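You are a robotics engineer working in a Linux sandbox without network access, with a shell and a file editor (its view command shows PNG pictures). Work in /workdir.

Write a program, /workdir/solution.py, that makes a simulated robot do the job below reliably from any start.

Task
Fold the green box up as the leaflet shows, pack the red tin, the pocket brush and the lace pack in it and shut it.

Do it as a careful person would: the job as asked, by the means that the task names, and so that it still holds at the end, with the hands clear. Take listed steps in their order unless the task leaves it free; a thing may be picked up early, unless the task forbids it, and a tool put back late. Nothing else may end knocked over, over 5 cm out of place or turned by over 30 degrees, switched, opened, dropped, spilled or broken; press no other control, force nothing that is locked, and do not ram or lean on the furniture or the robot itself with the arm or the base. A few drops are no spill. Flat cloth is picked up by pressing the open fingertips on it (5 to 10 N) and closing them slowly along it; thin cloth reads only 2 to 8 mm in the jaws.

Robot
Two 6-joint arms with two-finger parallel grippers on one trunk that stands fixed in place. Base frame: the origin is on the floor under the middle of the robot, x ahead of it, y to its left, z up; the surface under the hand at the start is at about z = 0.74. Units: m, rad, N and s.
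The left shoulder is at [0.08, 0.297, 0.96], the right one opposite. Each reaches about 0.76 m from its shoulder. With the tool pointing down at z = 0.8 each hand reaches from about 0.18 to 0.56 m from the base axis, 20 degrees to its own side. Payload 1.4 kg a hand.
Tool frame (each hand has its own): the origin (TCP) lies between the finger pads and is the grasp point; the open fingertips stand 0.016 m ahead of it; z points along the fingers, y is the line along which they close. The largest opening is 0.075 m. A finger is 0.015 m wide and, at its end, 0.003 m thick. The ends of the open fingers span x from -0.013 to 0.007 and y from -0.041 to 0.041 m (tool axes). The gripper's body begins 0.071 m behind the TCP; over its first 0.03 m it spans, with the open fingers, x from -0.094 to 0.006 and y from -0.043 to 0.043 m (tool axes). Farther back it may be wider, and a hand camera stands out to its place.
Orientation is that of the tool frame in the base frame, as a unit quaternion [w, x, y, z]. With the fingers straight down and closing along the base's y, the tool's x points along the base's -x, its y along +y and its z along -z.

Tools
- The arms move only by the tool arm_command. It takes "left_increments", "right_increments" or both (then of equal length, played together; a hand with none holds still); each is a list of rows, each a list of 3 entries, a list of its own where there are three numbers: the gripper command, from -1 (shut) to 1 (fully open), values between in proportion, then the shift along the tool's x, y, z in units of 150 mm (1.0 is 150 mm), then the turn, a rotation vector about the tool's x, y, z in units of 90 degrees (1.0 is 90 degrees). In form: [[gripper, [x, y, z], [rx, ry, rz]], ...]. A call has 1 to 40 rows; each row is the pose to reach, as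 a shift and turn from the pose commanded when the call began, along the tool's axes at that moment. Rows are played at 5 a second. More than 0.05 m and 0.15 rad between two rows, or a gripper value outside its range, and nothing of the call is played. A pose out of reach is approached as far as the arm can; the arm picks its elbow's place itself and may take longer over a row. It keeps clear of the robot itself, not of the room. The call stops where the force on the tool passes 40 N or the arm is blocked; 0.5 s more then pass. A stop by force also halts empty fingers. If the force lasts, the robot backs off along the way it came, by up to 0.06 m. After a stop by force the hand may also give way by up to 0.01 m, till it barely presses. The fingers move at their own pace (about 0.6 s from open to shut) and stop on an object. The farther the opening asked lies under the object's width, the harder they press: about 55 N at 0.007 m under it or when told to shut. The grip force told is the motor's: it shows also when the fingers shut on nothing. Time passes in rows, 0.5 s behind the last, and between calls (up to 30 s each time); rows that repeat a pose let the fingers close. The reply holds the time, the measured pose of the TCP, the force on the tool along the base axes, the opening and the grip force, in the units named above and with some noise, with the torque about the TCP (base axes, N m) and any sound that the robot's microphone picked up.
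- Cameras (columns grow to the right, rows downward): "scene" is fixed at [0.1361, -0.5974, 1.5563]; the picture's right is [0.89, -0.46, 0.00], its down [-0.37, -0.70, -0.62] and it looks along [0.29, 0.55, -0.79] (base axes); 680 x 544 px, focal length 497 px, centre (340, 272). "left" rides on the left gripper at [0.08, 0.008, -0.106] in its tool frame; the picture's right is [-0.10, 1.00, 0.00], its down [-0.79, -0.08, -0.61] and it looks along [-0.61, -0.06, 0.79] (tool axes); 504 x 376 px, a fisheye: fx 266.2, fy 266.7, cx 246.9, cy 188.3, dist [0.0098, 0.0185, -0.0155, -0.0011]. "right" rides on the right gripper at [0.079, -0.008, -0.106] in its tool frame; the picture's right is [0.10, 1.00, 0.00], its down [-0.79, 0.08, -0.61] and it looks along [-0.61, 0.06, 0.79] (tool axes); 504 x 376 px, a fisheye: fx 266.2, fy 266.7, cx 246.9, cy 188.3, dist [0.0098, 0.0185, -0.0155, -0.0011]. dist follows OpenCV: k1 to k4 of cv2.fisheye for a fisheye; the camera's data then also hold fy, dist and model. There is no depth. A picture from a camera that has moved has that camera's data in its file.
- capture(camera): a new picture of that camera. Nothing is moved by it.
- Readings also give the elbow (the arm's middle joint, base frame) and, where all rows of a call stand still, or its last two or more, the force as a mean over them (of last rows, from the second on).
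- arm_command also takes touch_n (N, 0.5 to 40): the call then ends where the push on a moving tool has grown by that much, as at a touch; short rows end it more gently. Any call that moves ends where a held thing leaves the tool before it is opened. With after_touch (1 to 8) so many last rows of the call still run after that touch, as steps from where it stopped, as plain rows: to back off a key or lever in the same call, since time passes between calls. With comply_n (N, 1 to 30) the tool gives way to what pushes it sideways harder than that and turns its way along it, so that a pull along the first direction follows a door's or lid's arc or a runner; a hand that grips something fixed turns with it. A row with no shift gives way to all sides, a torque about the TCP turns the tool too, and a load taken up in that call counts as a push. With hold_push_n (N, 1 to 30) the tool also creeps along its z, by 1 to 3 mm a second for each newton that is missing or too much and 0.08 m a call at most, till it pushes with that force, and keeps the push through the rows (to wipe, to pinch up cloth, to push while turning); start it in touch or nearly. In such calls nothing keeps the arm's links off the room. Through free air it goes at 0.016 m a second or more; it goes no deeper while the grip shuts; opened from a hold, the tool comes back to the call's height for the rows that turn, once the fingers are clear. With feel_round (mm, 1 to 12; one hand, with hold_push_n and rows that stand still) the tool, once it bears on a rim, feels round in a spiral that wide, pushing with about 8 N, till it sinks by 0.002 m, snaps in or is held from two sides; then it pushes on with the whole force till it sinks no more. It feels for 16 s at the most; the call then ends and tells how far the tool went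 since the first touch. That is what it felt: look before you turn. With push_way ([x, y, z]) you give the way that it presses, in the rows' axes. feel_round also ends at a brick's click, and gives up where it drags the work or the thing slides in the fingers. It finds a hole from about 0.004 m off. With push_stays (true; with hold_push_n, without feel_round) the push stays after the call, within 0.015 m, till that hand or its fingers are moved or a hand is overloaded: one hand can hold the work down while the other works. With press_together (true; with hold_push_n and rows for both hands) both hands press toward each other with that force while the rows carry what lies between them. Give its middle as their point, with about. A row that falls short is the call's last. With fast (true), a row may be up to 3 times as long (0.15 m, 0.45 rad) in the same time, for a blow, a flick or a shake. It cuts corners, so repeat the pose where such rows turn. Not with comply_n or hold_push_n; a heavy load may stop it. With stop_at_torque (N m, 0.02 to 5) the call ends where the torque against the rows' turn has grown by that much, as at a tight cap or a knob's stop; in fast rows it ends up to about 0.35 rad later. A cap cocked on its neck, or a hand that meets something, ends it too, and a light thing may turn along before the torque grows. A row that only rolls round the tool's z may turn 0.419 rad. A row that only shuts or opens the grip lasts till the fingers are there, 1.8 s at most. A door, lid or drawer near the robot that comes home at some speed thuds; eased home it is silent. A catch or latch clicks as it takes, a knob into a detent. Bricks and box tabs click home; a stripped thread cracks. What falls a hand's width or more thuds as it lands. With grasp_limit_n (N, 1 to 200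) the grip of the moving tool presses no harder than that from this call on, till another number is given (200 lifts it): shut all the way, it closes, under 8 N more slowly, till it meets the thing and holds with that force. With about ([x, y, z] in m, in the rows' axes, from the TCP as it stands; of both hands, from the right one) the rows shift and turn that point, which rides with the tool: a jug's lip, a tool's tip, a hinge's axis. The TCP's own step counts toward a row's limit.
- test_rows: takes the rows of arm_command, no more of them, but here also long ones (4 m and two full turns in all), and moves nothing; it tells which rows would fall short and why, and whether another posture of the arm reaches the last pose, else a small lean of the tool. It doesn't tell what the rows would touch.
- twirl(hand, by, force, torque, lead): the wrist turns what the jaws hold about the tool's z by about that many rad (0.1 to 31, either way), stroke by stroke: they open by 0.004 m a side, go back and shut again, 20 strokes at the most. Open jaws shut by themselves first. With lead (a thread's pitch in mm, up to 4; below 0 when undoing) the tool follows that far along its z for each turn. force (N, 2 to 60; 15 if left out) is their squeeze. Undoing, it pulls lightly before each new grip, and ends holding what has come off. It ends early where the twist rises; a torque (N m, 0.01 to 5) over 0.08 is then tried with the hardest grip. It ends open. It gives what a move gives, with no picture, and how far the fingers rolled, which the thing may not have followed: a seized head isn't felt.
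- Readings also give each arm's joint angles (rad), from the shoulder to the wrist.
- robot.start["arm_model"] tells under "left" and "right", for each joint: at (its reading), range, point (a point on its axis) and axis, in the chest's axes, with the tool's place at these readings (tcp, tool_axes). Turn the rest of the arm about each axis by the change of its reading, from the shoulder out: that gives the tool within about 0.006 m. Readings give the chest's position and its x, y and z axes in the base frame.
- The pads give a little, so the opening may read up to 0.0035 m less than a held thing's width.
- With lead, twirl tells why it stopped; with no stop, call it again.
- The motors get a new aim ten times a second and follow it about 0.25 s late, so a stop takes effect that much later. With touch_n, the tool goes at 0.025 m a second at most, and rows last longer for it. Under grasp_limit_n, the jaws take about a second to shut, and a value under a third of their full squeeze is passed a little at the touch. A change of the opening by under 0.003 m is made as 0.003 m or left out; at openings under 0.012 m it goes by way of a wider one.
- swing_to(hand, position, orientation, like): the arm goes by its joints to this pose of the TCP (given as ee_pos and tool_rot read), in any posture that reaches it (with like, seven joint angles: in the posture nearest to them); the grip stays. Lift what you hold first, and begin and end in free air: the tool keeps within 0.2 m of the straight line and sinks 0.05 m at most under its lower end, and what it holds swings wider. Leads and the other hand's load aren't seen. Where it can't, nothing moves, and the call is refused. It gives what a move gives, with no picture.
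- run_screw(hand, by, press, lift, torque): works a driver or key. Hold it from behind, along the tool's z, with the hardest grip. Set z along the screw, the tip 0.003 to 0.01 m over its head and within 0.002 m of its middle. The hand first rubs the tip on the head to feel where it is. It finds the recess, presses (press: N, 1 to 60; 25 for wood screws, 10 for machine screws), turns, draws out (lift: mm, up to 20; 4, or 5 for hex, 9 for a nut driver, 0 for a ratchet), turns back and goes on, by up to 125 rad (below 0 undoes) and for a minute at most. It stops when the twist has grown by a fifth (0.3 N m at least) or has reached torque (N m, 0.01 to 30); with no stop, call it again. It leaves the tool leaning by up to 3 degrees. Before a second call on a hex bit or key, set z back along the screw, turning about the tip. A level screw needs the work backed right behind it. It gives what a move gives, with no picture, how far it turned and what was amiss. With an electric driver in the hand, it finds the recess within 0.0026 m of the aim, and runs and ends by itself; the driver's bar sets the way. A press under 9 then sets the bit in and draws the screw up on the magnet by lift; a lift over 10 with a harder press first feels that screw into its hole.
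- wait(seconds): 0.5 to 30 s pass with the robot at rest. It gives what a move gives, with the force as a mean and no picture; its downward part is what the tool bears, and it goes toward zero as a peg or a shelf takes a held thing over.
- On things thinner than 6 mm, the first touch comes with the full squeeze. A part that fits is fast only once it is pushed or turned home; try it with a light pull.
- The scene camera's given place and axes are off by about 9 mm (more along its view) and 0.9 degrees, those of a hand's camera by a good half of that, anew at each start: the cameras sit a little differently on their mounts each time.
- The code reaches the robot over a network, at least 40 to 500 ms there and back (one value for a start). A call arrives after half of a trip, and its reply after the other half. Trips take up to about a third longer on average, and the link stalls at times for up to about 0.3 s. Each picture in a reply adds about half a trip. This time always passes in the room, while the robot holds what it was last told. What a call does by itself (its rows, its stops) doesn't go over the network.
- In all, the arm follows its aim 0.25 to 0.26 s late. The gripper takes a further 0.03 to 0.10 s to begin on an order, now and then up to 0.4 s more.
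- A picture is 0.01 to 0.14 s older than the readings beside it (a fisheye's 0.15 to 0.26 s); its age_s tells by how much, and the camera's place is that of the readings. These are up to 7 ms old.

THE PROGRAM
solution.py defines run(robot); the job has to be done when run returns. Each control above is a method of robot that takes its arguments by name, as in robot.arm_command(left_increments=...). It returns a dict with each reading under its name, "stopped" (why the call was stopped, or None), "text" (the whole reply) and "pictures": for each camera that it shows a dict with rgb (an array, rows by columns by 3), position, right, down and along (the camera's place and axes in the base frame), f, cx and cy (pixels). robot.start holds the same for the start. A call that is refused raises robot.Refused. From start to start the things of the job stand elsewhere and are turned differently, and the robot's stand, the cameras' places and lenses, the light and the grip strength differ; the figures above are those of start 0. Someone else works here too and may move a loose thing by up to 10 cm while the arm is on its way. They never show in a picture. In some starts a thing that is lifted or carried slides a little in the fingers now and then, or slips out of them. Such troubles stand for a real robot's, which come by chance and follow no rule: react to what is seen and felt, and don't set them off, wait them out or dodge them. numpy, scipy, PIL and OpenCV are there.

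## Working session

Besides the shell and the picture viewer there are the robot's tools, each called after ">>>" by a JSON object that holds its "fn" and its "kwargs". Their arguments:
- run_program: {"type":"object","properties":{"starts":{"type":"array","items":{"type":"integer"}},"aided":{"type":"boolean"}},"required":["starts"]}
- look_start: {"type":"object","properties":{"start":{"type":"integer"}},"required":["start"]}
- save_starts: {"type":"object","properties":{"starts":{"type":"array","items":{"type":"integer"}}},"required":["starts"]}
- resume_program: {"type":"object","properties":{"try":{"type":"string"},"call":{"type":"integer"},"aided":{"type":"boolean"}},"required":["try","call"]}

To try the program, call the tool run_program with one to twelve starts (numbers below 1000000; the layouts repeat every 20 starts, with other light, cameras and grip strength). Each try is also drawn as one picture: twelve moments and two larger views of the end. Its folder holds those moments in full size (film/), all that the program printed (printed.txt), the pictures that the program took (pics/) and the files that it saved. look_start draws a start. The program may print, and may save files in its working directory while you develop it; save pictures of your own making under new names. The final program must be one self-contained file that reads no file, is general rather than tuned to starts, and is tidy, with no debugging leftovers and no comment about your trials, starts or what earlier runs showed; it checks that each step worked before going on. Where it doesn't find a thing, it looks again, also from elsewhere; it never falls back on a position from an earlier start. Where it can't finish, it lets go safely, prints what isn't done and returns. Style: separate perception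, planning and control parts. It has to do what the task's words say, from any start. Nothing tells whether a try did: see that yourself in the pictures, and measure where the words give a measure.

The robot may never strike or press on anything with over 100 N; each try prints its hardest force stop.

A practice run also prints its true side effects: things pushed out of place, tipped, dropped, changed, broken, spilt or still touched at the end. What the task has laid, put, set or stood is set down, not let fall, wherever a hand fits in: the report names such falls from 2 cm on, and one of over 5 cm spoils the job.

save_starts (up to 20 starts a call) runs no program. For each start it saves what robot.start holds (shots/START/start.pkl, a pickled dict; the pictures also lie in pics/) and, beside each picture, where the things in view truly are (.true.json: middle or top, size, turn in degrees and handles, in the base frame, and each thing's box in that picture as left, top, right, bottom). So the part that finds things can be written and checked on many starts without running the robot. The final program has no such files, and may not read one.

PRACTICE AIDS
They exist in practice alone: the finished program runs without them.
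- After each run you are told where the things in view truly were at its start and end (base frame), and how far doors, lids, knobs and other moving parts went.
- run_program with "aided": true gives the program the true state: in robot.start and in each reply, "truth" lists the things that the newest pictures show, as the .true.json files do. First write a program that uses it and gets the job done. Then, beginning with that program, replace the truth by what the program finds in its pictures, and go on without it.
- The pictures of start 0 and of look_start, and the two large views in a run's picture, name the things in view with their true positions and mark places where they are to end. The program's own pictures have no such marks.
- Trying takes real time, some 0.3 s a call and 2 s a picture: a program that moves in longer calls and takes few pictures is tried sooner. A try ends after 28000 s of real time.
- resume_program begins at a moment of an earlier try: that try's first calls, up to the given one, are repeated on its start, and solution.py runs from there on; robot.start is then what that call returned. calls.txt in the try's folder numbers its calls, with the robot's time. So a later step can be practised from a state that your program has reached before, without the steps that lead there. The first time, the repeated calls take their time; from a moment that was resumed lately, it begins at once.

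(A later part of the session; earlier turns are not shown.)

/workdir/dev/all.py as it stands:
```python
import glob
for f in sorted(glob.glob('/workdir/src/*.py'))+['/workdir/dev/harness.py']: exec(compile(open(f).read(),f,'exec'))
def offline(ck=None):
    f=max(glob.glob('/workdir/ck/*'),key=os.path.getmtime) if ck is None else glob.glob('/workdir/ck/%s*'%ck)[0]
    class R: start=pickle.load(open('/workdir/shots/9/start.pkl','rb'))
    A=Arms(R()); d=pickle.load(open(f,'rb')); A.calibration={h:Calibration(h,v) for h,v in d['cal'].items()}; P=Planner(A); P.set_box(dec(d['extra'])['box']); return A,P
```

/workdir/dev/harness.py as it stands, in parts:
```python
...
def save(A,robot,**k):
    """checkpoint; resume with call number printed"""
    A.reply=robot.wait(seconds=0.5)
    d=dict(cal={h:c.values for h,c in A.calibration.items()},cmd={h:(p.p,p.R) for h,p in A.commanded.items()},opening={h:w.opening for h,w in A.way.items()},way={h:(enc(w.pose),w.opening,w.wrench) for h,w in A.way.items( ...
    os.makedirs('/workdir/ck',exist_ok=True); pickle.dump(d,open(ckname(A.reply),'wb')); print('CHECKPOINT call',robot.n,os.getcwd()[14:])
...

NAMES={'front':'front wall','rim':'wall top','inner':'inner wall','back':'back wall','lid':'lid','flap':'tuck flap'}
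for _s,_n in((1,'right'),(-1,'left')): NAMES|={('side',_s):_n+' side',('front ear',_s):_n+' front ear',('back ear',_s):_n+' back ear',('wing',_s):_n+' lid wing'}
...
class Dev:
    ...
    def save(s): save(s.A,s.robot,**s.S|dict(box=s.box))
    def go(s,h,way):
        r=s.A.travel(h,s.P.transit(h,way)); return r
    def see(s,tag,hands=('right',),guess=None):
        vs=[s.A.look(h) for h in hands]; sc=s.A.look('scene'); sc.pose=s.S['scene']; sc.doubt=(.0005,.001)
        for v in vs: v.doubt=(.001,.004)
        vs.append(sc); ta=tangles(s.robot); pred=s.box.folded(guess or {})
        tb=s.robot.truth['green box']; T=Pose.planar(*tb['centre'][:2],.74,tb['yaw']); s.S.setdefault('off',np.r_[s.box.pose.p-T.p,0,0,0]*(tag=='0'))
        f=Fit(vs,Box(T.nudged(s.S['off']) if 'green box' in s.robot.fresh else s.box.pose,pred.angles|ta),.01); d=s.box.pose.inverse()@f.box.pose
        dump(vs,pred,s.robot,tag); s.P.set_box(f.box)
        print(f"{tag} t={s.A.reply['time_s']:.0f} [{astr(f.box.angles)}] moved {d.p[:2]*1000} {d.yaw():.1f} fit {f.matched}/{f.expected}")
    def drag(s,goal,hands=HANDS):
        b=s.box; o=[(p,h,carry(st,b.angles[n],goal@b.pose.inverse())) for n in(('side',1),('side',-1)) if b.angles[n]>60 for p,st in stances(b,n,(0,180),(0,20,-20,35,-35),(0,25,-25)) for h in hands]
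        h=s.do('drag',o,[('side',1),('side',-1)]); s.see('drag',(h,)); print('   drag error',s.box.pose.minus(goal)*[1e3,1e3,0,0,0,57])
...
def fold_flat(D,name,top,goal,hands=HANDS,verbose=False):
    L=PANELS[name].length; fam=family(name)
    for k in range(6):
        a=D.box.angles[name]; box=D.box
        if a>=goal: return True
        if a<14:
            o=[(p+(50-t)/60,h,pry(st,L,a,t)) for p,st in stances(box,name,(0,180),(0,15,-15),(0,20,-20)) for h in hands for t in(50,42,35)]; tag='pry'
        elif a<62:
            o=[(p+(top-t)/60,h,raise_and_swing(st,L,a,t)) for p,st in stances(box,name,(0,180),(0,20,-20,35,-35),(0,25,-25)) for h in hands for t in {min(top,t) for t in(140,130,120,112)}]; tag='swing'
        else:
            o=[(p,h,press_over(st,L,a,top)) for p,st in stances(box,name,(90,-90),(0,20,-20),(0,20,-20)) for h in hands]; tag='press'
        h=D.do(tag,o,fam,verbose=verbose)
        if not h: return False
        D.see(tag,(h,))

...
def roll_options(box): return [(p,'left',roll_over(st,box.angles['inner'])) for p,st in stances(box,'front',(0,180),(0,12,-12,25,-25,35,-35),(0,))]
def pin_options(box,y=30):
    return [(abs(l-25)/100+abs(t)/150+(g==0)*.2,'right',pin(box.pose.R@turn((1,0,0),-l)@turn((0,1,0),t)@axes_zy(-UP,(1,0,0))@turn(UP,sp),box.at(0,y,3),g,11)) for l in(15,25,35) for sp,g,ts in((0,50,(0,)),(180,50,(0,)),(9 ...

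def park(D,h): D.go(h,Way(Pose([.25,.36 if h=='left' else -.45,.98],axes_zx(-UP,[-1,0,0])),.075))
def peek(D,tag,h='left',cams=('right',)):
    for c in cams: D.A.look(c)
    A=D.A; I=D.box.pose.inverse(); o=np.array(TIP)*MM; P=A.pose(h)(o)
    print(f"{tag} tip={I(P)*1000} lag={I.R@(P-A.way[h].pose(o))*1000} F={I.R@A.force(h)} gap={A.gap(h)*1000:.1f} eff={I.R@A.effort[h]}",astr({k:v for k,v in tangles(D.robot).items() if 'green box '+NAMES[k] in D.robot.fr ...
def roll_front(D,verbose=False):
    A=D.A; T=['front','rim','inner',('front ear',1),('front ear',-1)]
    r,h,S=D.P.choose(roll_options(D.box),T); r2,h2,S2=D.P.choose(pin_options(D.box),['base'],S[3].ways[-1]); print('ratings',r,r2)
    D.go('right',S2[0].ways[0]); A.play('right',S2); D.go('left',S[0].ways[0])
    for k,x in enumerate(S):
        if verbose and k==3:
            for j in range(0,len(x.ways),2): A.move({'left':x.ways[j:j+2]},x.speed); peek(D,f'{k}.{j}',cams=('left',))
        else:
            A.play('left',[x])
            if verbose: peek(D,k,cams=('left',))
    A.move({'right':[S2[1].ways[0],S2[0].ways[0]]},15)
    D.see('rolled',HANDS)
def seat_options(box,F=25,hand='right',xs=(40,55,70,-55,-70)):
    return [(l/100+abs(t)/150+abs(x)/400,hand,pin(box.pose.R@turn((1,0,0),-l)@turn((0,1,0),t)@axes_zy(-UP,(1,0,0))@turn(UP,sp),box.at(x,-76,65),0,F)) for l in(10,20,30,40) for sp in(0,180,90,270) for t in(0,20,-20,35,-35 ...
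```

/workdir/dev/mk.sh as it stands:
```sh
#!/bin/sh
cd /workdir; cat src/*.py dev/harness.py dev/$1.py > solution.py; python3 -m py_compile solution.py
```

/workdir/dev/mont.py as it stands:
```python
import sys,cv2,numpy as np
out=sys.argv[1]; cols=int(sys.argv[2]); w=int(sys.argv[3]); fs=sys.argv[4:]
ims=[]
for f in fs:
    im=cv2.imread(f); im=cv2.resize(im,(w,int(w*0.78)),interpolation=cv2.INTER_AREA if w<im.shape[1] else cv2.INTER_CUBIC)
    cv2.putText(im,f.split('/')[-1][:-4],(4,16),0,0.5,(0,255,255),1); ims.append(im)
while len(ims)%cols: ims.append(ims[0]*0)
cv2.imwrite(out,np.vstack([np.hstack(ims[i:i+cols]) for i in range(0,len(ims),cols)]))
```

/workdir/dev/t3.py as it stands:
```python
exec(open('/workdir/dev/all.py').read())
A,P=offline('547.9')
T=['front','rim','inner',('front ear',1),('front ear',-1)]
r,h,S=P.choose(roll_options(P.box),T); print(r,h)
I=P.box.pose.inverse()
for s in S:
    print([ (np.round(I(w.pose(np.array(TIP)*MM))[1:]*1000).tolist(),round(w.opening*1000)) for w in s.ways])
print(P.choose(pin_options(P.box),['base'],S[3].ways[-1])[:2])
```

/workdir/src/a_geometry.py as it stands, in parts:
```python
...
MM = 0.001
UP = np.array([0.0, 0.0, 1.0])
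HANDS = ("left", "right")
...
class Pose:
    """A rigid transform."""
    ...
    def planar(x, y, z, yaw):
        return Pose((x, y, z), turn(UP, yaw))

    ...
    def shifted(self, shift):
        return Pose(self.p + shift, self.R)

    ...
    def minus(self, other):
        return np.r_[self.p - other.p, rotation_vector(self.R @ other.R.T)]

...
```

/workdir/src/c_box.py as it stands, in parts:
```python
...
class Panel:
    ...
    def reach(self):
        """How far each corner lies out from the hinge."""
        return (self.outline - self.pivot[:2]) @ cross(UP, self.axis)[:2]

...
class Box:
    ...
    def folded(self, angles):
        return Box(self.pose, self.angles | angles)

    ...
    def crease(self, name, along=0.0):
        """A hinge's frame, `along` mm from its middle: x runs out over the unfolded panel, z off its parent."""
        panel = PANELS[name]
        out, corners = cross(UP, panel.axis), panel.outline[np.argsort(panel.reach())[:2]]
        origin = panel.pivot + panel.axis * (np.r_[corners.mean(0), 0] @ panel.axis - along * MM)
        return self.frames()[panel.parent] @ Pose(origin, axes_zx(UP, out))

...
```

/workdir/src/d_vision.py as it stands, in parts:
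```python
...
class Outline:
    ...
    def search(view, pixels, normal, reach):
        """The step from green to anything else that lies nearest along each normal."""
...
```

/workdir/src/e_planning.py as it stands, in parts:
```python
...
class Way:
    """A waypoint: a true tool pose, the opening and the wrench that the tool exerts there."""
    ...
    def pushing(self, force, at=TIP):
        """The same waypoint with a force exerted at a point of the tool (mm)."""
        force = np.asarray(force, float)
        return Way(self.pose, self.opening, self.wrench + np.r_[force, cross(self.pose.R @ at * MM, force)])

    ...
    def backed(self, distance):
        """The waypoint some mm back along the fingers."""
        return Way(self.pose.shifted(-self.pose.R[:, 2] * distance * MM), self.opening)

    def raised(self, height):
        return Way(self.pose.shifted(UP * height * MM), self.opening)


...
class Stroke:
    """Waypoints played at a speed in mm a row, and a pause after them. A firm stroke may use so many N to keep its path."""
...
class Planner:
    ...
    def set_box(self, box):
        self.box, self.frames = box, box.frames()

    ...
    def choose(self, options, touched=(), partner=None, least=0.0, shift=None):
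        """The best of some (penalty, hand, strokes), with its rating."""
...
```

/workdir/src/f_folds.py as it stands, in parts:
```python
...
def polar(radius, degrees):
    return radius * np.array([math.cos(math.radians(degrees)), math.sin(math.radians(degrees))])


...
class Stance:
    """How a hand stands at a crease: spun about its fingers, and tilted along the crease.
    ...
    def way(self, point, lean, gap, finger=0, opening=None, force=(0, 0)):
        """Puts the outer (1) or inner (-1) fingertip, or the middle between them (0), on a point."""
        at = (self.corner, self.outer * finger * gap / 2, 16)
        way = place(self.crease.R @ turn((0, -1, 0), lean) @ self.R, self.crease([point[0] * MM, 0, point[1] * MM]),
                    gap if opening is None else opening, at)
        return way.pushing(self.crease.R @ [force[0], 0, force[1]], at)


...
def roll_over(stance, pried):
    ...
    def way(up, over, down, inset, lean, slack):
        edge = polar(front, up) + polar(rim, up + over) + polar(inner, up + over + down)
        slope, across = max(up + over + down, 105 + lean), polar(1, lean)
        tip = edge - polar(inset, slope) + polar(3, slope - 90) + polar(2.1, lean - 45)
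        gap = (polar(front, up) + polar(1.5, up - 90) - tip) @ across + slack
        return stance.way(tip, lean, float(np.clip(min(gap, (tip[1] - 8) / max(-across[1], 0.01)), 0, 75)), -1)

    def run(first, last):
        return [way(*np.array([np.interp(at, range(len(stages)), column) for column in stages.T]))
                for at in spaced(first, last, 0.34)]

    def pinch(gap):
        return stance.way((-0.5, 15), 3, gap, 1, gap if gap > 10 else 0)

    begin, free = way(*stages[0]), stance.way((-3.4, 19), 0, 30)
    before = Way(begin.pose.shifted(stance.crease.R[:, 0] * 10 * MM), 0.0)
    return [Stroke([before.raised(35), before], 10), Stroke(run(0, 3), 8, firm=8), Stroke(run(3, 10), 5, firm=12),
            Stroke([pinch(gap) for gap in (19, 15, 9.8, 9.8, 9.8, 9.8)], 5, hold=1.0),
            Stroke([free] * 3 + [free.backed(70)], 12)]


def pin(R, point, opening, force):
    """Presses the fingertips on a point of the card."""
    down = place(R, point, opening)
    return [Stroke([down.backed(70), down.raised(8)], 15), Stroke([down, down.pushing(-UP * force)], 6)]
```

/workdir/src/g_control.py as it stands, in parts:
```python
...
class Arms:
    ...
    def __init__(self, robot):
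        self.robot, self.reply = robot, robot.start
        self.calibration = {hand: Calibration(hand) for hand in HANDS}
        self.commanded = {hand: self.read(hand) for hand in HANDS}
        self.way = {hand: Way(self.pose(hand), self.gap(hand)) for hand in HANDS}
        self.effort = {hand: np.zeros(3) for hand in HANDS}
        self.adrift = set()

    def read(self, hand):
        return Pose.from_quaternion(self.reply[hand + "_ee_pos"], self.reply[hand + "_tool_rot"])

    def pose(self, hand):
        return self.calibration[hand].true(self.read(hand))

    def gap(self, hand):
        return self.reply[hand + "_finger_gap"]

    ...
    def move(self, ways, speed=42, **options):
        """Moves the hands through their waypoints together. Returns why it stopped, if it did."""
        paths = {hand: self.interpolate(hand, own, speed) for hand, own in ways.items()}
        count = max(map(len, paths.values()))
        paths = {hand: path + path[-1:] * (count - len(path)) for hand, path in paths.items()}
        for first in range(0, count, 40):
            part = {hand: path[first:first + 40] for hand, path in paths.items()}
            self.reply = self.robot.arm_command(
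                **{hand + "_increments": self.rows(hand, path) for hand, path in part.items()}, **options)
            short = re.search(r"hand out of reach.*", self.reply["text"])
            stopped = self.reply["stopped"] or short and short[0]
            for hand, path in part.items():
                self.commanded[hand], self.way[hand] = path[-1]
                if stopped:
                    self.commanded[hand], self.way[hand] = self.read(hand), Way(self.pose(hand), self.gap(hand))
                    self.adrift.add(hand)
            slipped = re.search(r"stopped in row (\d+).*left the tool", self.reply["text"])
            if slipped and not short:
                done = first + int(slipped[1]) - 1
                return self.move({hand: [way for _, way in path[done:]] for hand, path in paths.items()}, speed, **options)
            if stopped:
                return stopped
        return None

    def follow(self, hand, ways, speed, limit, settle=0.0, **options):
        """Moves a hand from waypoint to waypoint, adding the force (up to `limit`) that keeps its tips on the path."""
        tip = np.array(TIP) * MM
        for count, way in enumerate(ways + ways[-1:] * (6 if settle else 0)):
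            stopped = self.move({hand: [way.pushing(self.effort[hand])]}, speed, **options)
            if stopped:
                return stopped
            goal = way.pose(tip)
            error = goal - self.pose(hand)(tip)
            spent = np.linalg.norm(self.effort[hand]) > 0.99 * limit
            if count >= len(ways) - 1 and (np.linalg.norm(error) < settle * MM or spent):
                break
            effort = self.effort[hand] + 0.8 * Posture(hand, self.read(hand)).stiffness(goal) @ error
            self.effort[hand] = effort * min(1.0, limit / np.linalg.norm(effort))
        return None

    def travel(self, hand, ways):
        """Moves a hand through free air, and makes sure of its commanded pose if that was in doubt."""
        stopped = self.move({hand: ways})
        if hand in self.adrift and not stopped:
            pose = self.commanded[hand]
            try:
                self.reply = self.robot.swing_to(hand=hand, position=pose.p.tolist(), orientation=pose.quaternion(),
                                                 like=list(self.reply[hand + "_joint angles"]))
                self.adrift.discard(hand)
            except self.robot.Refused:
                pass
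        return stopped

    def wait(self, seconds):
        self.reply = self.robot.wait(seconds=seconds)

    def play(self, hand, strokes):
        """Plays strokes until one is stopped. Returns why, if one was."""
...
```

```bash
cd /workdir; ls runs/036_start14/pics/*.png; python3 dev/mont.py v/m.png 2 800 $(ls runs/036_start14/pics/*.png | sed -n '1p;2p;4p;8p')
```

```text
runs/036_start14/pics/366_left.png
runs/036_start14/pics/367_right.png
runs/036_start14/pics/368_scene.png
runs/036_start14/pics/374_left.png
runs/036_start14/pics/376_left.png
runs/036_start14/pics/378_left.png
runs/036_start14/pics/380_left.png
runs/036_start14/pics/382_left.png
runs/036_start14/pics/384_left.png
runs/036_start14/pics/387_left.png
runs/036_start14/pics/389_left.png
runs/036_start14/pics/390_scene.png
```

View /workdir/v/m.png

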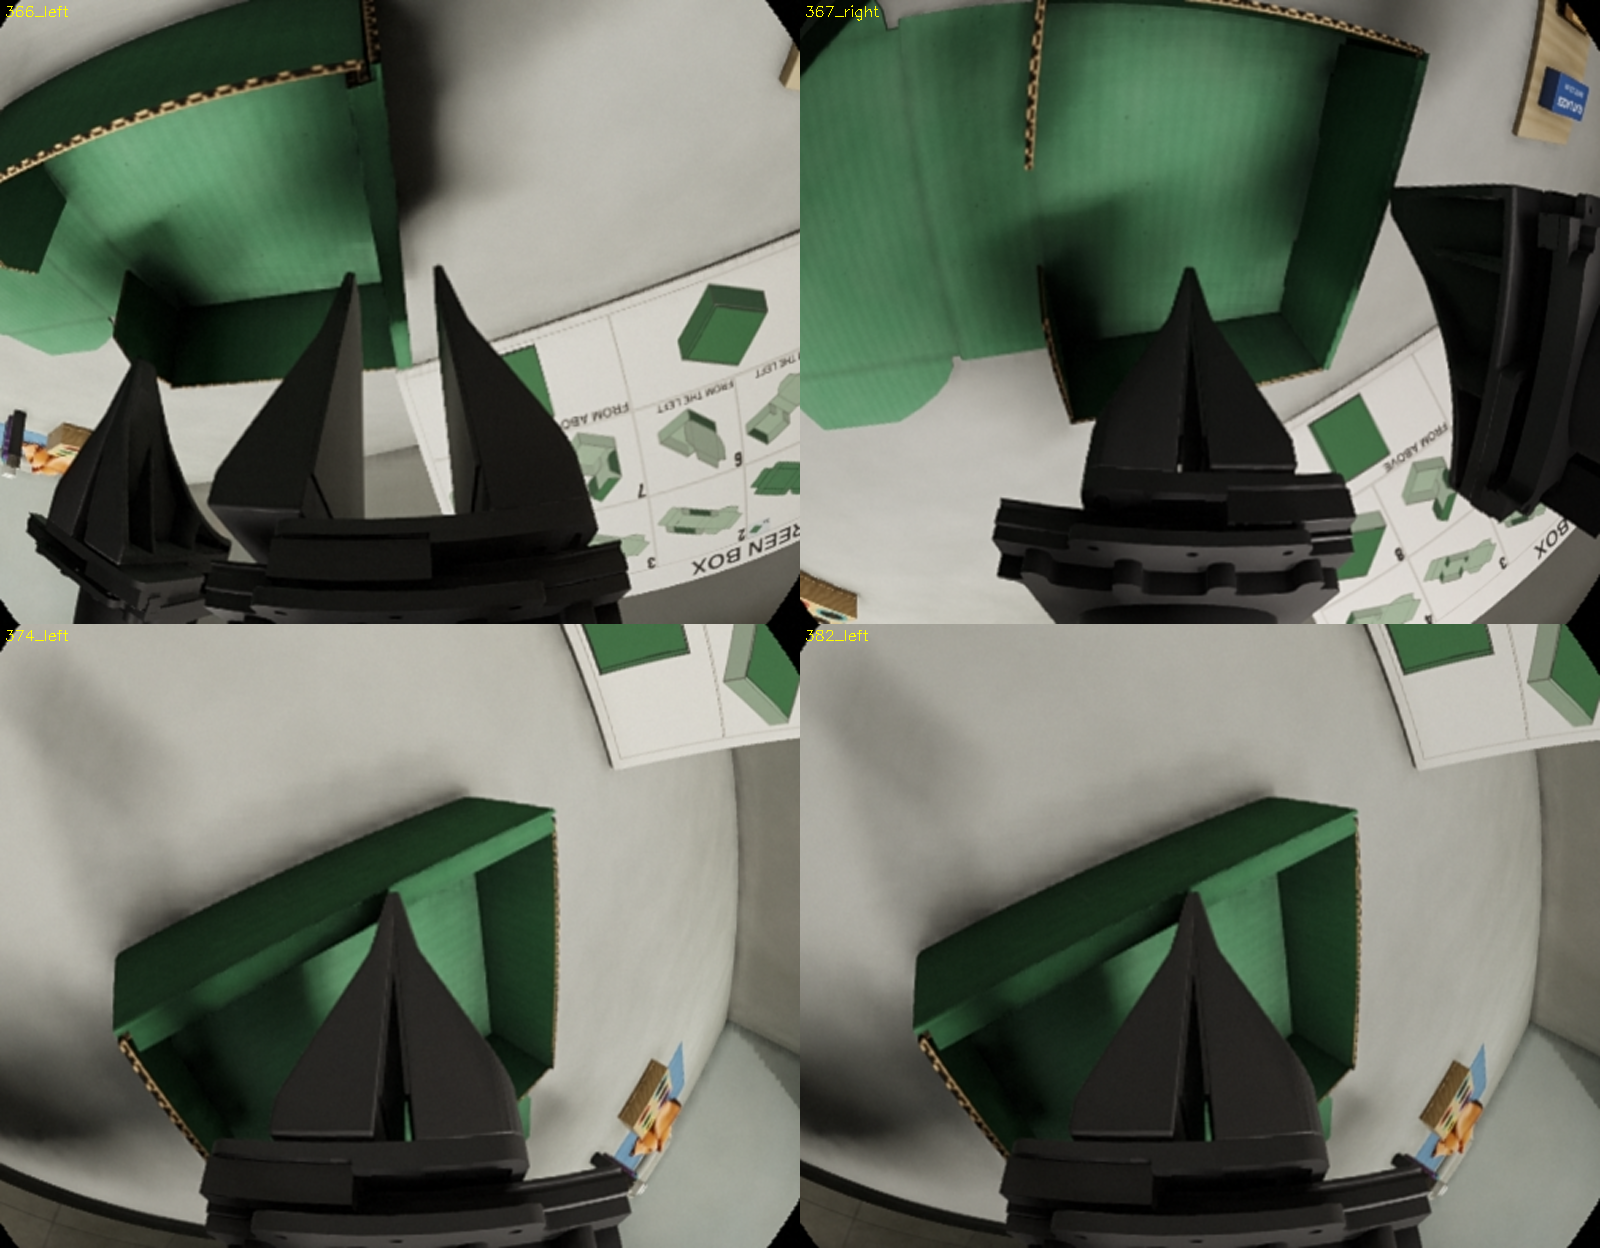

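```bash
cd /workdir; cat > dev/x1.py <<'E'
def run(robot):
    D=Dev(robot); A=D.A; T=['front','rim','inner',('front ear',1),('front ear',-1)]
    D.P.set_box(D.box.folded({'inner':16})); box=D.box
    st=max((Stance(box.crease('front'),sp,t) for sp in(0,180) for t in(0,12,-12,25,-25,35,-35)),key=lambda s:np.trace(s.way((0,15),3,9.8).pose.R.T@A.way['left'].pose.R))
    def lever(lean,M,F):
        w=st.way(np.array([1.5-5,58])+polar(43,lean-90),lean,9.8,1,0,(0,-F)); w.wrench[3:]+=st.crease.R@[0,-M,0]; return w
    for lean,M,F in((3,0,10),(3,1,14),(5,1.8,16),(8,2.4,18),(12,2.6,18),(16,2.8,18)):
        A.move({'left':[lever(lean,M,F)]*2},5); peek(D,f'{lean} {M}',cams=('left',)); print('   lean',np.degrees(st.crease.R.T@A.pose('left').minus(st.way((0,15),0,9.8).pose)[3:]))
    A.wait(4); peek(D,'held',cams=('left',))
    w=lever(3,0,0); A.move({'left':[w]*2},5); peek(D,'back',cams=('left',))
    A.move({'left':[Way(w.pose,.0125)]*3},6); peek(D,'loose',cams=('left',))
    A.move({'left':[Way(w.pose,.025)]*3},6); peek(D,'open',cams=('left',))
    D.save()
E
sh dev/mk.sh x1
```

```text
(no output)
```

>>> {"fn": "resume_program", "kwargs": {"try": "035_start14", "call": 303, "aided": true}}

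```text
start 14: the program ran to its end; ended at 640 s after 21 calls; force stops 0; side effects: wj box is still touched; wj box inner is still touched; wj box left back ear is still touched; picture: runs/037_start14/film.png
truly, at the start (base frame, m): green box middle [0.362, -0.159, 0.741], turned 175.0 degrees; red tin middle [0.261, 0.217, 0.757], turned -117.0 degrees; green box inside top [0.362, -0.161, 0.743], turned 175.0 degrees; pocket brush middle [0.337, 0.178, 0.758], turned -117.0 degrees; lace pack middle [0.408, 0.142, 0.756], turned -117.0 degrees; goods board middle [0.328, 0.183, 0.744], turned -117.0 degrees; green box right side middle [0.242, -0.148, 0.741], turned to -0.0 degrees (shut 90.0, open 0.0); green box right front ear middle [0.252, -0.041, 0.741], turned to -0.0 degrees (shut 90.0, open 0.0); green box front wall middle [0.373, -0.049, 0.741], turned to -0.0 degrees (shut 90.0, open 0.0); green box right back ear middle [0.232, -0.255, 0.741], turned to 0.0 degrees (shut 90.0, open 0.0); green box back wall middle [0.352, -0.269, 0.741], turned to -0.0 degrees (shut 90.0, open 0.0); green box wall top middle [0.376, -0.017, 0.741], turned to -0.0 degrees (shut 90.0, open 0.0); green box inner wall middle [0.379, 0.015, 0.741], turned to -0.0 degrees (shut 90.0, open 0.0); green box left side middle [0.482, -0.171, 0.741], turned to 0.0 degrees (shut 90.0, open 0.0); green box left front ear middle [0.492, -0.063, 0.741], turned to -0.0 degrees (shut 90.0, open 0.0); green box left back ear middle [0.472, -0.278, 0.741], turned to 0.0 degrees (shut 90.0, open 0.0)
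truly, at the end (base frame, m): green box middle [0.332, -0.185, 0.741], turned 147.0 degrees; red tin middle [0.261, 0.217, 0.757], turned -117.0 degrees; green box inside top [0.331, -0.187, 0.743], turned 147.0 degrees; pocket brush middle [0.337, 0.178, 0.758], turned -117.0 degrees; lace pack middle [0.408, 0.142, 0.756], turned -117.0 degrees; green box front wall middle [0.376, -0.117, 0.771], turned to 89.7 degrees (shut 90.0, open 0.0); green box inner wall middle [0.373, -0.122, 0.772], turned to 99.4 degrees (shut 90.0, open 0.0); green box wall top middle [0.375, -0.12, 0.8], turned to 81.0 degrees (shut 90.0, open 0.0); green box right front ear middle [0.322, -0.086, 0.771], turned to 89.6 degrees (shut 90.0, open 0.0); green box back wall middle [0.272, -0.279, 0.741], turned to 0.0 degrees (shut 90.0, open 0.0); green box left back ear middle [0.339, -0.291, 0.771], turned to 76.3 degrees (shut 90.0, open 0.0); green box right back ear middle [0.235, -0.22, 0.771], turned to 84.4 degrees (shut 90.0, open 0.0); green box left side middle [0.41, -0.235, 0.771], turned to 88.9 degrees (shut 90.0, open 0.0); green box right side middle [0.255, -0.136, 0.771], turned to 88.9 degrees (shut 90.0, open 0.0); green box lid middle [0.215, -0.367, 0.741], turned to -0.0 degrees (shut 90.0, open 0.0); green box left lid wing middle [0.305, -0.429, 0.742], turned to 0.2 degrees (shut 90.0, open 0.0)
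truly, parts that move: green box right side turns from 90 (shut) to 0 (open) degrees: -0 at the start, -0 to 90 on the way, 88.9 at the end; green box right front ear turns from 90 (shut) to 0 (open) degrees: -0 at the start, -0 to 94.7 on the way, 89.6 at the end; green box front wall turns from 90 (shut) to 0 (open) degrees: -0 at the start, -0 to 90.6 on the way, 89.7 at the end; green box right back ear turns from 90 (shut) to 0 (open) degrees: 0 at the start, 0 to 84.9 on the way, 84.4 at the end; green box back wall turns from 90 (shut) to 0 (open) degrees: -0 at the start, -0 to 0.2 on the way, 0 at the end; green box wall top turns from 90 (shut) to 0 (open) degrees: -0 at the start, -0.5 to 97 on the way, 81 at the end; green box inner wall turns from 90 (shut) to 0 (open) degrees: -0 at the start, -0 to 108.4 on the way, 99.4 at the end; green box left side turns from 90 (shut) to 0 (open) degrees: 0 at the start, 0 to 90 on the way, 88.9 at the end
nearest ck /workdir/ck/613.5_0.358_-0.163_0.786_0.308_-0.231_0.758.pkl
3 0 tip=[ -7.6 -69.8  19.3] lag=[ 1.4  5.4 -1.2] F=[-0.5  1.1 10.4] gap=8.5 eff=[0. 0. 0.] fr90 ri72 in108 s+88 fe+90 be+84 s-88 fe-90 be-84
   lean [ 0.3 -1.5  0. ]
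3 1 tip=[ -5.5 -71.3  17.3] lag=[ 3.6  3.8 -3.2] F=[-2.6  2.6 11.6] gap=8.7 eff=[0. 0. 0.] fr90 ri72 in108 s+88 fe+90 be+84 s-88 fe-90 be-84
   lean [ 0.8 -2.3 -0.3]
5 1.8 tip=[ -4.2 -72.   16.1] lag=[ 4.9  4.5 -4.3] F=[-0.8  1.  14.4] gap=9.2 eff=[0. 0. 0.] fr90 ri74 in106 s+89 fe+90 be+84 s-88 fe-90 be-84
   lean [ 1.1 -3.9 -0.3]
8 2.4 tip=[ -1.9 -72.5  13.9] lag=[ 7.2  6.1 -6.5] F=[ 0.2  1.4 16.3] gap=10.0 eff=[0. 0. 0.] fr90 ri76 in104 s+89 fe+90 be+84 s-89 fe-90 be-84
   lean [ 1.6 -5.7 -0.3]
  ! 312 arm_command heard: click, click
12 2.6 tip=[ -2.9 -72.6  14.6] lag=[ 6.2  8.7 -5.9] F=[ 1.2  0.3 17.4] gap=11.4 eff=[0. 0. 0.] fr90 ri80 in100 s+89 fe+90 be+84 s-89 fe-90 be-84
   lean [ 1.7 -7.9 -0.1]
  ! 314 arm_command left hand out of reach, approached as far as the arm can: row 2 (row 2: the arm would meet the other arm; short by 0.003 m and 0.07 rad)
16 2.8 tip=[ -2.9 -72.6  14.6] lag=[0. 0. 0.] F=[ 1.6 -0.2 16.4] gap=11.4 eff=[0. 0. 0.] fr90 ri80 in100 s+89 fe+90 be+84 s-89 fe-90 be-84
   lean [ 1.7 -7.9 -0.1]
held tip=[ -2.9 -72.6  14.6] lag=[0. 0. 0.] F=[ 0.9  0.2 16.7] gap=11.4 eff=[0. 0. 0.] fr90 ri80 in100 s+89 fe+90 be+84 s-89 fe-90 be-84
back tip=[ -3.8 -74.7  14.3] lag=[ 5.3  0.4 -6.2] F=[-2.8  3.7 15.6] gap=10.2 eff=[0. 0. 0.] fr90 ri80 in100 s+89 fe+90 be+84 s-89 fe-90 be-84
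loose tip=[  6.3 -97.    4.9] lag=[ 15.4 -21.9 -15.6] F=[-1.5  3.2 12.7] gap=16.1 eff=[0. 0. 0.] fr90 ri81 in100 s+89 fe+90 be+84 s-89 fe-90 be-84
open tip=[   7.4 -104.9    6.7] lag=[ 16.4 -29.7 -13.8] F=[-1.2  3.9 11.9] gap=25.3 eff=[0. 0. 0.] fr90 ri81 in99 s+89 fe+90 be+84 s-89 fe-90 be-76
CHECKPOINT call 324 037_start14
```

```bash
cd /workdir
grep -h "out of reach" runs/*/printed.txt | cut -c1-260 | sort | uniq | tail -12
cat > dev/x1.py <<'E'
def run(robot):
    D=Dev(robot); A=D.A; T=['front','rim','inner',('front ear',1),('front ear',-1)]
    w=A.way['right']; A.move({'right':[Way(w.pose,w.opening),w.backed(90)]},15); park(D,'right')
    A.adrift.add('left'); A.move({'left':[A.way['left'].backed(130)]},12); A.travel('left',[A.way['left'].raised(10)])
    D.see('rolled',('left',))
    r,h,S=D.P.choose(seat_options(D.box,0,'left',(0,)),T); print(r)
    D.go('left',S[0].ways[0]); A.play('left',S); w=S[1].ways[0]
    for F in(8,16,24):
        A.move({'left':[w.pushing(-UP*F)]*2},6); peek(D,'F%d'%F,cams=('left',))
    A.wait(8); peek(D,'held',cams=('left',))
    A.move({'left':[w,w.raised(40)]},8); peek(D,'off',cams=('left',))
    A.wait(8); D.see('seated',('left',)); park(D,'left')
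    D.save()
E
sh dev/mk.sh x1
```

```text
  ! 314 arm_command left hand out of reach, approached as far as the arm can: row 2 (row 2: the arm would meet the other arm; short by 0.003 m and 0.07 rad)
  ! 35 arm_command right hand out of reach, approached as far as the arm can: row 8 (row 8: the arm would meet the robot's body; short by 0.005 m and 0.017 rad)
  ! 64 arm_command right hand out of reach, approached as far as the arm can: row 9 (row 9: the arm would meet the robot's body; short by 0.007 m and 0.017 rad)
  ! 82 arm_command right hand out of reach, approached as far as the arm can: row 9 (row 9: the arm would meet the robot's body; short by 0.008 m and 0.017 rad)
  ! 84 arm_command right hand out of reach, approached as far as the arm can: row 5 (row 5: joint 4 at its end (1 is at the shoulder); short by 0.004 m and 0.105 rad)
```

>>> {"fn": "resume_program", "kwargs": {"try": "037_start14", "call": 324, "aided": true}}

```text
start 14: the program ran to its end; ended at 695 s after 26 calls; force stops 0; side effects: none; picture: runs/038_start14/film.png
truly, at the start (base frame, m): green box middle [0.362, -0.159, 0.741], turned 175.0 degrees; red tin middle [0.261, 0.217, 0.757], turned -117.0 degrees; green box inside top [0.362, -0.161, 0.743], turned 175.0 degrees; pocket brush middle [0.337, 0.178, 0.758], turned -117.0 degrees; lace pack middle [0.408, 0.142, 0.756], turned -117.0 degrees; goods board middle [0.328, 0.183, 0.744], turned -117.0 degrees; green box right side middle [0.242, -0.148, 0.741], turned to -0.0 degrees (shut 90.0, open 0.0); green box right front ear middle [0.252, -0.041, 0.741], turned to -0.0 degrees (shut 90.0, open 0.0); green box front wall middle [0.373, -0.049, 0.741], turned to -0.0 degrees (shut 90.0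, open 0.0); green box right back ear middle [0.232, -0.255, 0.741], turned to 0.0 degrees (shut 90.0, open 0.0); green box back wall middle [0.352, -0.269, 0.741], turned to -0.0 degrees (shut 90.0, open 0.0); green box wall top middle [0.376, -0.017, 0.741], turned to -0.0 degrees (shut 90.0, open 0.0); green box inner wall middle [0.379, 0.015, 0.741], turned to -0.0 degrees (shut 90.0, open 0.0); green box left side middle [0.482, -0.171, 0.741], turned to 0.0 degrees (shut 90.0, open 0.0); green box left front ear middle [0.492, -0.063, 0.741], turned to -0.0 degrees (shut 90.0, open 0.0); green box left back ear middle [0.472, -0.278, 0.741], turned to 0.0 degrees (shut 90.0, open 0.0)
truly, at the end (base frame, m): green box middle [0.316, -0.022, 0.742], turned 159.0 degrees; red tin middle [0.261, 0.217, 0.757], turned -117.0 degrees; green box inside top [0.315, -0.024, 0.743], turned 159.0 degrees; pocket brush middle [0.337, 0.178, 0.758], turned -117.0 degrees; lace pack middle [0.408, 0.142, 0.756], turned -117.0 degrees; green box lid flap middle [0.202, -0.318, 0.742], turned to 0.9 degrees (shut 90.0, open 0.0); goods board middle [0.328, 0.183, 0.744], turned -117.0 degrees; green box left lid wing middle [0.339, -0.267, 0.742], turned to 1.0 degrees (shut 90.0, open 0.0); green box lid middle [0.238, -0.224, 0.742], turned to -0.3 degrees (shut 90.0, open 0.0); green box right front ear middle [0.285, 0.073, 0.771], turned to 89.6 degrees (shut 90.0, open 0.0); green box wall top middle [0.344, 0.051, 0.8], turned to 90.4 degrees (shut 90.0, open 0.0); green box front wall middle [0.345, 0.054, 0.771], turned to 89.5 degrees (shut 90.0, open 0.0); green box right lid wing middle [0.135, -0.188, 0.742], turned to 0.1 degrees (shut 90.0, open 0.0); green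 box inner wall middle [0.342, 0.047, 0.771], turned to 88.9 degrees (shut 90.0, open 0.0); green box right side middle [0.23, 0.011, 0.771], turned to 89.3 degrees (shut 90.0, open 0.0); green box left back ear middle [0.344, -0.125, 0.771], turned to 76.0 degrees (shut 90.0, open 0.0)
truly, parts that move: green box right side turns from 90 (shut) to 0 (open) degrees: -0 at the start, -0 to 89.3 on the way, 89.3 at the end; green box right front ear turns from 90 (shut) to 0 (open) degrees: -0 at the start, -0 to 90 on the way, 89.6 at the end; green box front wall turns from 90 (shut) to 0 (open) degrees: -0 at the start, -0 to 90.5 on the way, 89.5 at the end; green box right back ear turns from 90 (shut) to 0 (open) degrees: 0 at the start, 0 to 84.5 on the way, 84.4 at the end; green box back wall turns from 90 (shut) to 0 (open) degrees: -0 at the start, -0.2 to 0.2 on the way, 0.2 at the end; green box wall top turns from 90 (shut) to 0 (open) degrees: -0 at the start, -0 to 90.4 on the way, 90.4 at the end; green box inner wall turns from 90 (shut) to 0 (open) degrees: -0 at the start, -0 to 108.4 on the way, 88.9 at the end; green box left side turns from 90 (shut) to 0 (open) degrees: 0 at the start, 0 to 89.2 on the way, 89.2 at the end
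nearest ck /workdir/ck/639.8_0.359_-0.127_0.767_0.308_-0.232_0.758.pkl
rolled t=650 [fr90 ri81 in98 s+89 fe+90 be+84 s-89 fe-90 be-76] moved [ 76.5 -45.6] -7.5 fit 223/325
1.0
F8 tip=[  2.2 -73.3  62.8] lag=[ 2.2  2.7 -2.2] F=[-0.4  0.3  6.6] gap=0.0 eff=[0. 0. 0.] fr90 ri81 in98 s+89 fe+90 be+84 s-89 fe-90 be-76
F16 tip=[  4.9 -72.2  59.8] lag=[ 4.9  3.8 -5.2] F=[ 0.3 -0.3 13.6] gap=0.0 eff=[0. 0. 0.] fr90 ri84 in95 s+89 fe+90 be+84 s-89 fe-90 be-76
  ! 339 arm_command left hand out of reach, approached as far as the arm can: row 7 (row 7: the arm would meet the robot's body; short by 0.006 m and 0.017 rad)
F24 tip=[  6.8 -71.3  56.7] lag=[0. 0. 0.] F=[ 0.3  0.9 19.9] gap=0.0 eff=[0. 0. 0.] fr90 ri90 in90 s+89 fe+90 be+84 s-89 fe-90 be-76
held tip=[  6.8 -71.3  56.6] lag=[ 0.  -0.  -0.1] F=[ 0.   0.5 19.3] gap=0.0 eff=[0. 0. 0.] fr90 ri90 in89 s+89 fe+90 be+84 s-89 fe-90 be-76
off tip=[ 30.7 -86.1  60.7] lag=[ 30.7 -10.1 -44.3] F=[ 0.1 -1.6  6.9] gap=0.0 eff=[0. 0. 0.] fr90 ri90 in89 s+89 fe+90 be+84 s-89 fe-90 be-76
seated t=687 [fr90 ri90 in89 s+89 fe+90 be+84 s-89 fe-90 be-76] moved [ 17.3 -11.2] 7.0 fit 170/340
CHECKPOINT call 350 038_start14
```

```bash
cd /workdir
python3 - <<'E'
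s=open('src/g_control.py').read()
a=s.index('            short = re.search(r"hand out of reach'); b=s.index("    def follow(")
s=s[:a]+'''            stopped = self.reply["stopped"]
            short = re.search(r"hand out of reach.*?row (\\d+).*", self.reply["text"])
            for hand, path in part.items():
                self.commanded[hand], self.way[hand] = path[int(short[1]) - 1 if short else -1]
                if stopped:
                    self.commanded[hand], self.way[hand] = self.read(hand), Way(self.pose(hand), self.gap(hand))
                if stopped or short:
                    self.adrift.add(hand)
            slipped = re.search(r"stopped in row (\\d+).*left the tool", self.reply["text"])
            if slipped and not short:
                done = first + int(slipped[1]) - 1
                return self.move({hand: [way for _, way in path[done:]] for hand, path in paths.items()}, speed, **options)
            if stopped or short:
                return stopped or short[0]
        return None

'''+s[b:]
open('src/g_control.py','w').write(s)
E
cat > dev/x1.py <<'E'
def run(robot):
    D=Dev(robot); A=D.A
    A.adrift.add('left'); A.travel('left',[A.way['left'].raised(10)])
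    D.see('now',('left',))
    D.drag(Pose.planar(.39,-.15,.74,175),('right',))
    fold_flat(D,'flap',125,65,('right',))
    for s in(1,-1): fold_flat(D,('wing',s),156,89,('right',))
    park(D,'right'); D.see('end'); D.save()
E
sed -i "s/for t in {min(top,t) for t in(140,130,120,112)}/for t in {min(top,t) for t in(140,130,120,112)}/; s/'flap':'tuck flap'/'flap':'lid flap'/" dev/harness.py; sh dev/mk.sh x1
```

```text
(no output)
```

>>> {"fn": "resume_program", "kwargs": {"try": "038_start14", "call": 350, "aided": true}}

```text
start 14: the program ran to its end; ended at 802 s after 59 calls; force stops 0; side effects: none; picture: runs/039_start14/film.png
truly, at the start (base frame, m): green box middle [0.362, -0.159, 0.741], turned 175.0 degrees; red tin middle [0.261, 0.217, 0.757], turned -117.0 degrees; green box inside top [0.362, -0.161, 0.743], turned 175.0 degrees; pocket brush middle [0.337, 0.178, 0.758], turned -117.0 degrees; lace pack middle [0.408, 0.142, 0.756], turned -117.0 degrees; goods board middle [0.328, 0.183, 0.744], turned -117.0 degrees; green box right side middle [0.242, -0.148, 0.741], turned to -0.0 degrees (shut 90.0, open 0.0); green box right front ear middle [0.252, -0.041, 0.741], turned to -0.0 degrees (shut 90.0, open 0.0); green box front wall middle [0.373, -0.049, 0.741], turned to -0.0 degrees (shut 90.0, open 0.0); green box right back ear middle [0.232, -0.255, 0.741], turned to 0.0 degrees (shut 90.0, open 0.0); green box back wall middle [0.352, -0.269, 0.741], turned to -0.0 degrees (shut 90.0, open 0.0); green box wall top middle [0.376, -0.017, 0.741], turned to -0.0 degrees (shut 90.0, open 0.0); green box inner wall middle [0.379, 0.015, 0.741], turned to -0.0 degrees (shut 90.0, open 0.0); green box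 left side middle [0.482, -0.171, 0.741], turned to 0.0 degrees (shut 90.0, open 0.0); green box left front ear middle [0.492, -0.063, 0.741], turned to -0.0 degrees (shut 90.0, open 0.0); green box left back ear middle [0.472, -0.278, 0.741], turned to 0.0 degrees (shut 90.0, open 0.0)
truly, at the end (base frame, m): green box middle [0.28, 0.031, 0.742], turned 149.0 degrees; red tin middle [0.261, 0.217, 0.757], turned -117.0 degrees; green box inside top [0.279, 0.03, 0.743], turned 149.0 degrees; pocket brush middle [0.337, 0.178, 0.758], turned -117.0 degrees; lace pack middle [0.408, 0.142, 0.756], turned -117.0 degrees; goods board middle [0.328, 0.183, 0.744], turned -117.0 degrees; green box right front ear middle [0.268, 0.131, 0.771], turned to 89.6 degrees (shut 90.0, open 0.0); green box wall top middle [0.321, 0.099, 0.8], turned to 90.4 degrees (shut 90.0, open 0.0); green box front wall middle [0.323, 0.101, 0.771], turned to 89.5 degrees (shut 90.0, open 0.0); green box left lid wing middle [0.26, -0.213, 0.742], turned to 0.0 degrees (shut 90.0, open 0.0); green box inner wall middle [0.319, 0.095, 0.771], turned to 88.9 degrees (shut 90.0, open 0.0); green box lid flap middle [0.116, -0.24, 0.742], turned to 0.9 degrees (shut 90.0, open 0.0); green box right side middle [0.202, 0.079, 0.771], turned to 89.9 degrees (shut 90.0, open 0.0); green box lid middle [0.168, -0.154, 0.741], turned to 0.0 degrees (shut 90.0, open 0.0); green box right back ear middle [0.185, -0.006, 0.771], turned to 84.4 degrees (shut 90.0, open 0.0); green box left side middle [0.358, -0.016, 0.771], turned to 91.3 degrees (shut 90.0, open 0.0)
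truly, parts that move: green box right side turns from 90 (shut) to 0 (open) degrees: -0 at the start, -0 to 89.9 on the way, 89.9 at the end; green box right front ear turns from 90 (shut) to 0 (open) degrees: -0 at the start, -0 to 89.6 on the way, 89.6 at the end; green box front wall turns from 90 (shut) to 0 (open) degrees: -0 at the start, -0 to 89.7 on the way, 89.5 at the end; green box right back ear turns from 90 (shut) to 0 (open) degrees: 0 at the start, 0 to 84.4 on the way, 84.4 at the end; green box back wall turns from 90 (shut) to 0 (open) degrees: -0 at the start, -0.2 to 0.2 on the way, -0 at the end; green box wall top turns from 90 (shut) to 0 (open) degrees: -0 at the start, -0 to 90.4 on the way, 90.4 at the end; green box inner wall turns from 90 (shut) to 0 (open) degrees: -0 at the start, -0 to 99.4 on the way, 88.9 at the end; green box left side turns from 90 (shut) to 0 (open) degrees: 0 at the start, 0 to 91.3 on the way, 91.3 at the end
nearest ck /workdir/ck/694.6_0.266_0.357_0.980_0.249_-0.458_0.975.pkl
now t=696 [fr90 ri90 in89 s+89 fe+90 be+84 s-89 fe-90 be-76] moved [ 14.2 -90.8] 10.8 fit 153/348
LAG [  8.4   2.   29.2  68.9 -35.7  -2.4]
drag right rating 1.00; drag t=710 [fr90 ri90 in89 s+89 fe+90 be+84 s-89 fe-90 be-76] moved [-3.5  0.9] -0.7 fit 220/314
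   drag error [-76.  132.8  -0.   -0.    0.  -14.8]
pry NO PLAN
pry NO PLAN
LAG [  9.9   5.8  12.2  64.4 -30.2  -0.9]
pry right rating 0.89; pry t=733 [fr90 ri90 in89 s+89 fe+90 be+84 s-89 fe-90 be-76] moved [ 5.9 -3.9] -2.1 fit 103/150
LAG [ 11.9   6.   14.   61.6 -52.   -5.3]
pry right rating 1.00; pry t=754 [fr90 ri90 in89 s+89 fe+90 be+84 s-89 fe-90 be-76] moved [16.  -8.5] -4.7 fit 80/147
LAG [ 12.2   7.   12.8  62.7 -52.   -2.8]
pry right rating 1.00; pry t=774 [fr90 ri90 in89 s+89 fe+90 be+84 s-89 fe-90 be-76] moved [15.2 -7.5] -4.0 fit 76/158
LAG [ 12.6   7.4  13.9  66.4 -52.9  -6.6]
pry right rating 0.14; pry t=794 [fr90 ri90 in89 s+90 fe+90 be+84 s-91 fe-90 be-77] moved [ 21.7 -10.5] 1.1 fit 67/170
pry NO PLAN
end t=800 [fr90 ri90 in89 s+90 fe+90 be+84 s-91 fe-90 be-77] moved [-0.5  0.7] -0.1 fit 259/413
CHECKPOINT call 409 039_start14
```

```bash
cd /workdir
python3 - <<'E'
s=open('src/g_control.py').read()
a=s.index('            stopped = self.reply["stopped"]\n'); b=s.index("    def follow(")
s=s[:a]+'''            stopped, text, idle = self.reply["stopped"], self.reply["text"], dict(self.way)
            self.clicks += "".join(re.findall(r"heard:.*", text)).count("click")
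            short = re.search(r"hand out of reach.*?row (\\d+).*", text)
            for hand, path in part.items():
                self.commanded[hand], self.way[hand] = path[int(short[1]) - 1 if short else -1]
            if stopped or short:
                self.adrift.update(HANDS)
            for hand in HANDS if stopped else ():
                self.commanded[hand], self.way[hand] = self.read(hand), Way(self.pose(hand), self.way[hand].opening)
            slipped = re.search(r"stopped in row (\\d+).*left the tool", text)
            if slipped and not short:
                left = {hand: [way for _, way in path[first + int(slipped[1]) - 1:]] for hand, path in paths.items()}
                return self.move({hand: [way] for hand, way in idle.items() if way.wrench.any()} | left, speed, **options)
            if stopped or short:
                return stopped or short[0]
        return None

'''+s[b:]
s=s.replace("        self.adrift = set()\n","        self.adrift, self.clicks = set(), 0\n")
s=s.replace('''        if hand in self.adrift and not stopped:
            pose = self.commanded[hand]
''','''        pose = self.commanded[hand]
        if not stopped and (hand in self.adrift or np.linalg.norm(self.read(hand).p - pose.p) > 6 * MM):
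''')
open('src/g_control.py','w').write(s)
s=open('src/f_folds.py').read()
a=s.index("    begin, free = way(*stages[0])"); b=s.index("def pin(R")
s=s[:a]+'''    def lever(lean, couple, press):
        held = stance.way(np.array([-3.5, front]) + polar(43, lean - 90), lean, 9.8, 1, 0, (0, -press))
        held.wrench[3:] += stance.crease.R @ [0, -couple, 0]
        return held

    begin, free = way(*stages[0]), stance.way((-3.4, 19), 0, 30)
    before = Way(begin.pose.shifted(stance.crease.R[:, 0] * 10 * MM), 0.0)
    return [Stroke([before.raised(35), before], 10), Stroke(run(0, 3), 8, firm=8), Stroke(run(3, 10), 5, firm=12),
            Stroke([pinch(gap) for gap in (19, 15, 9.8, 9.8, 9.8, 9.8)], 5),
            Stroke([lever(*step) for step in ((3, 1, 14), (5, 1.8, 16), (8, 2.4, 18), (12, 2.6, 18), (14, 2.8, 18))], 5),
            Stroke([lever(3, 0, 0)] + [free] * 3 + [free.backed(70)], 12)]


'''+s[b:]
open('src/f_folds.py','w').write(s)
s=open('dev/harness.py').read()
a=s.index("def roll_front("); b=s.index("def seat_options")
s=s[:a]+'''def roll_front(D,verbose=False):
    A=D.A; T=['front','rim','inner',('front ear',1),('front ear',-1)]
    r,h,S=D.P.choose(roll_options(D.box),T); r2,h2,S2=D.P.choose(pin_options(D.box),['base'],S[3].ways[-1]); print('ratings',r,r2)
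    D.go('right',S2[0].ways[0]); A.play('right',S2); D.go('left',S[0].ways[0])
    A.play('left',S[:4]); peek(D,'pinched',cams=('left',))
    A.move({'right':[S2[1].ways[0],S2[0].ways[0],S2[0].ways[0].backed(50)]},15)
    for w in S[4].ways:
        A.move({'left':[w,w]},5)
        if A.clicks: break
    peek(D,'levered %d'%A.clicks,cams=('left',)); A.play('left',S[5:]); park(D,'right'); D.see('rolled',('left',))
    r,h,S=D.P.choose(seat_options(D.box,25,'left',(0,30,-30)),T,least=.3); D.go(h,S[0].ways[0]); A.play(h,S); A.wait(2); A.move({h:[S[1].ways[0],S[0].ways[0]]},15); D.see('seated',(h,)); park(D,h)
'''+s[b:]
open('dev/harness.py','w').write(s)
E
cat > dev/x1.py <<'E'
def run(robot):
    D=Dev(robot); A=D.A
    roll_front(D); D.save()
    D.drag(Pose.planar(.39,-.15,.74,175),('right',))
    fold_flat(D,'flap',125,65,('right',))
    for s in(1,-1): fold_flat(D,('wing',s),156,89,('right',))
    park(D,'right'); D.see('end'); D.save()
E
sh dev/mk.sh x1; python3 dev/t3.py | head -1
```

```text
1.0 left
```

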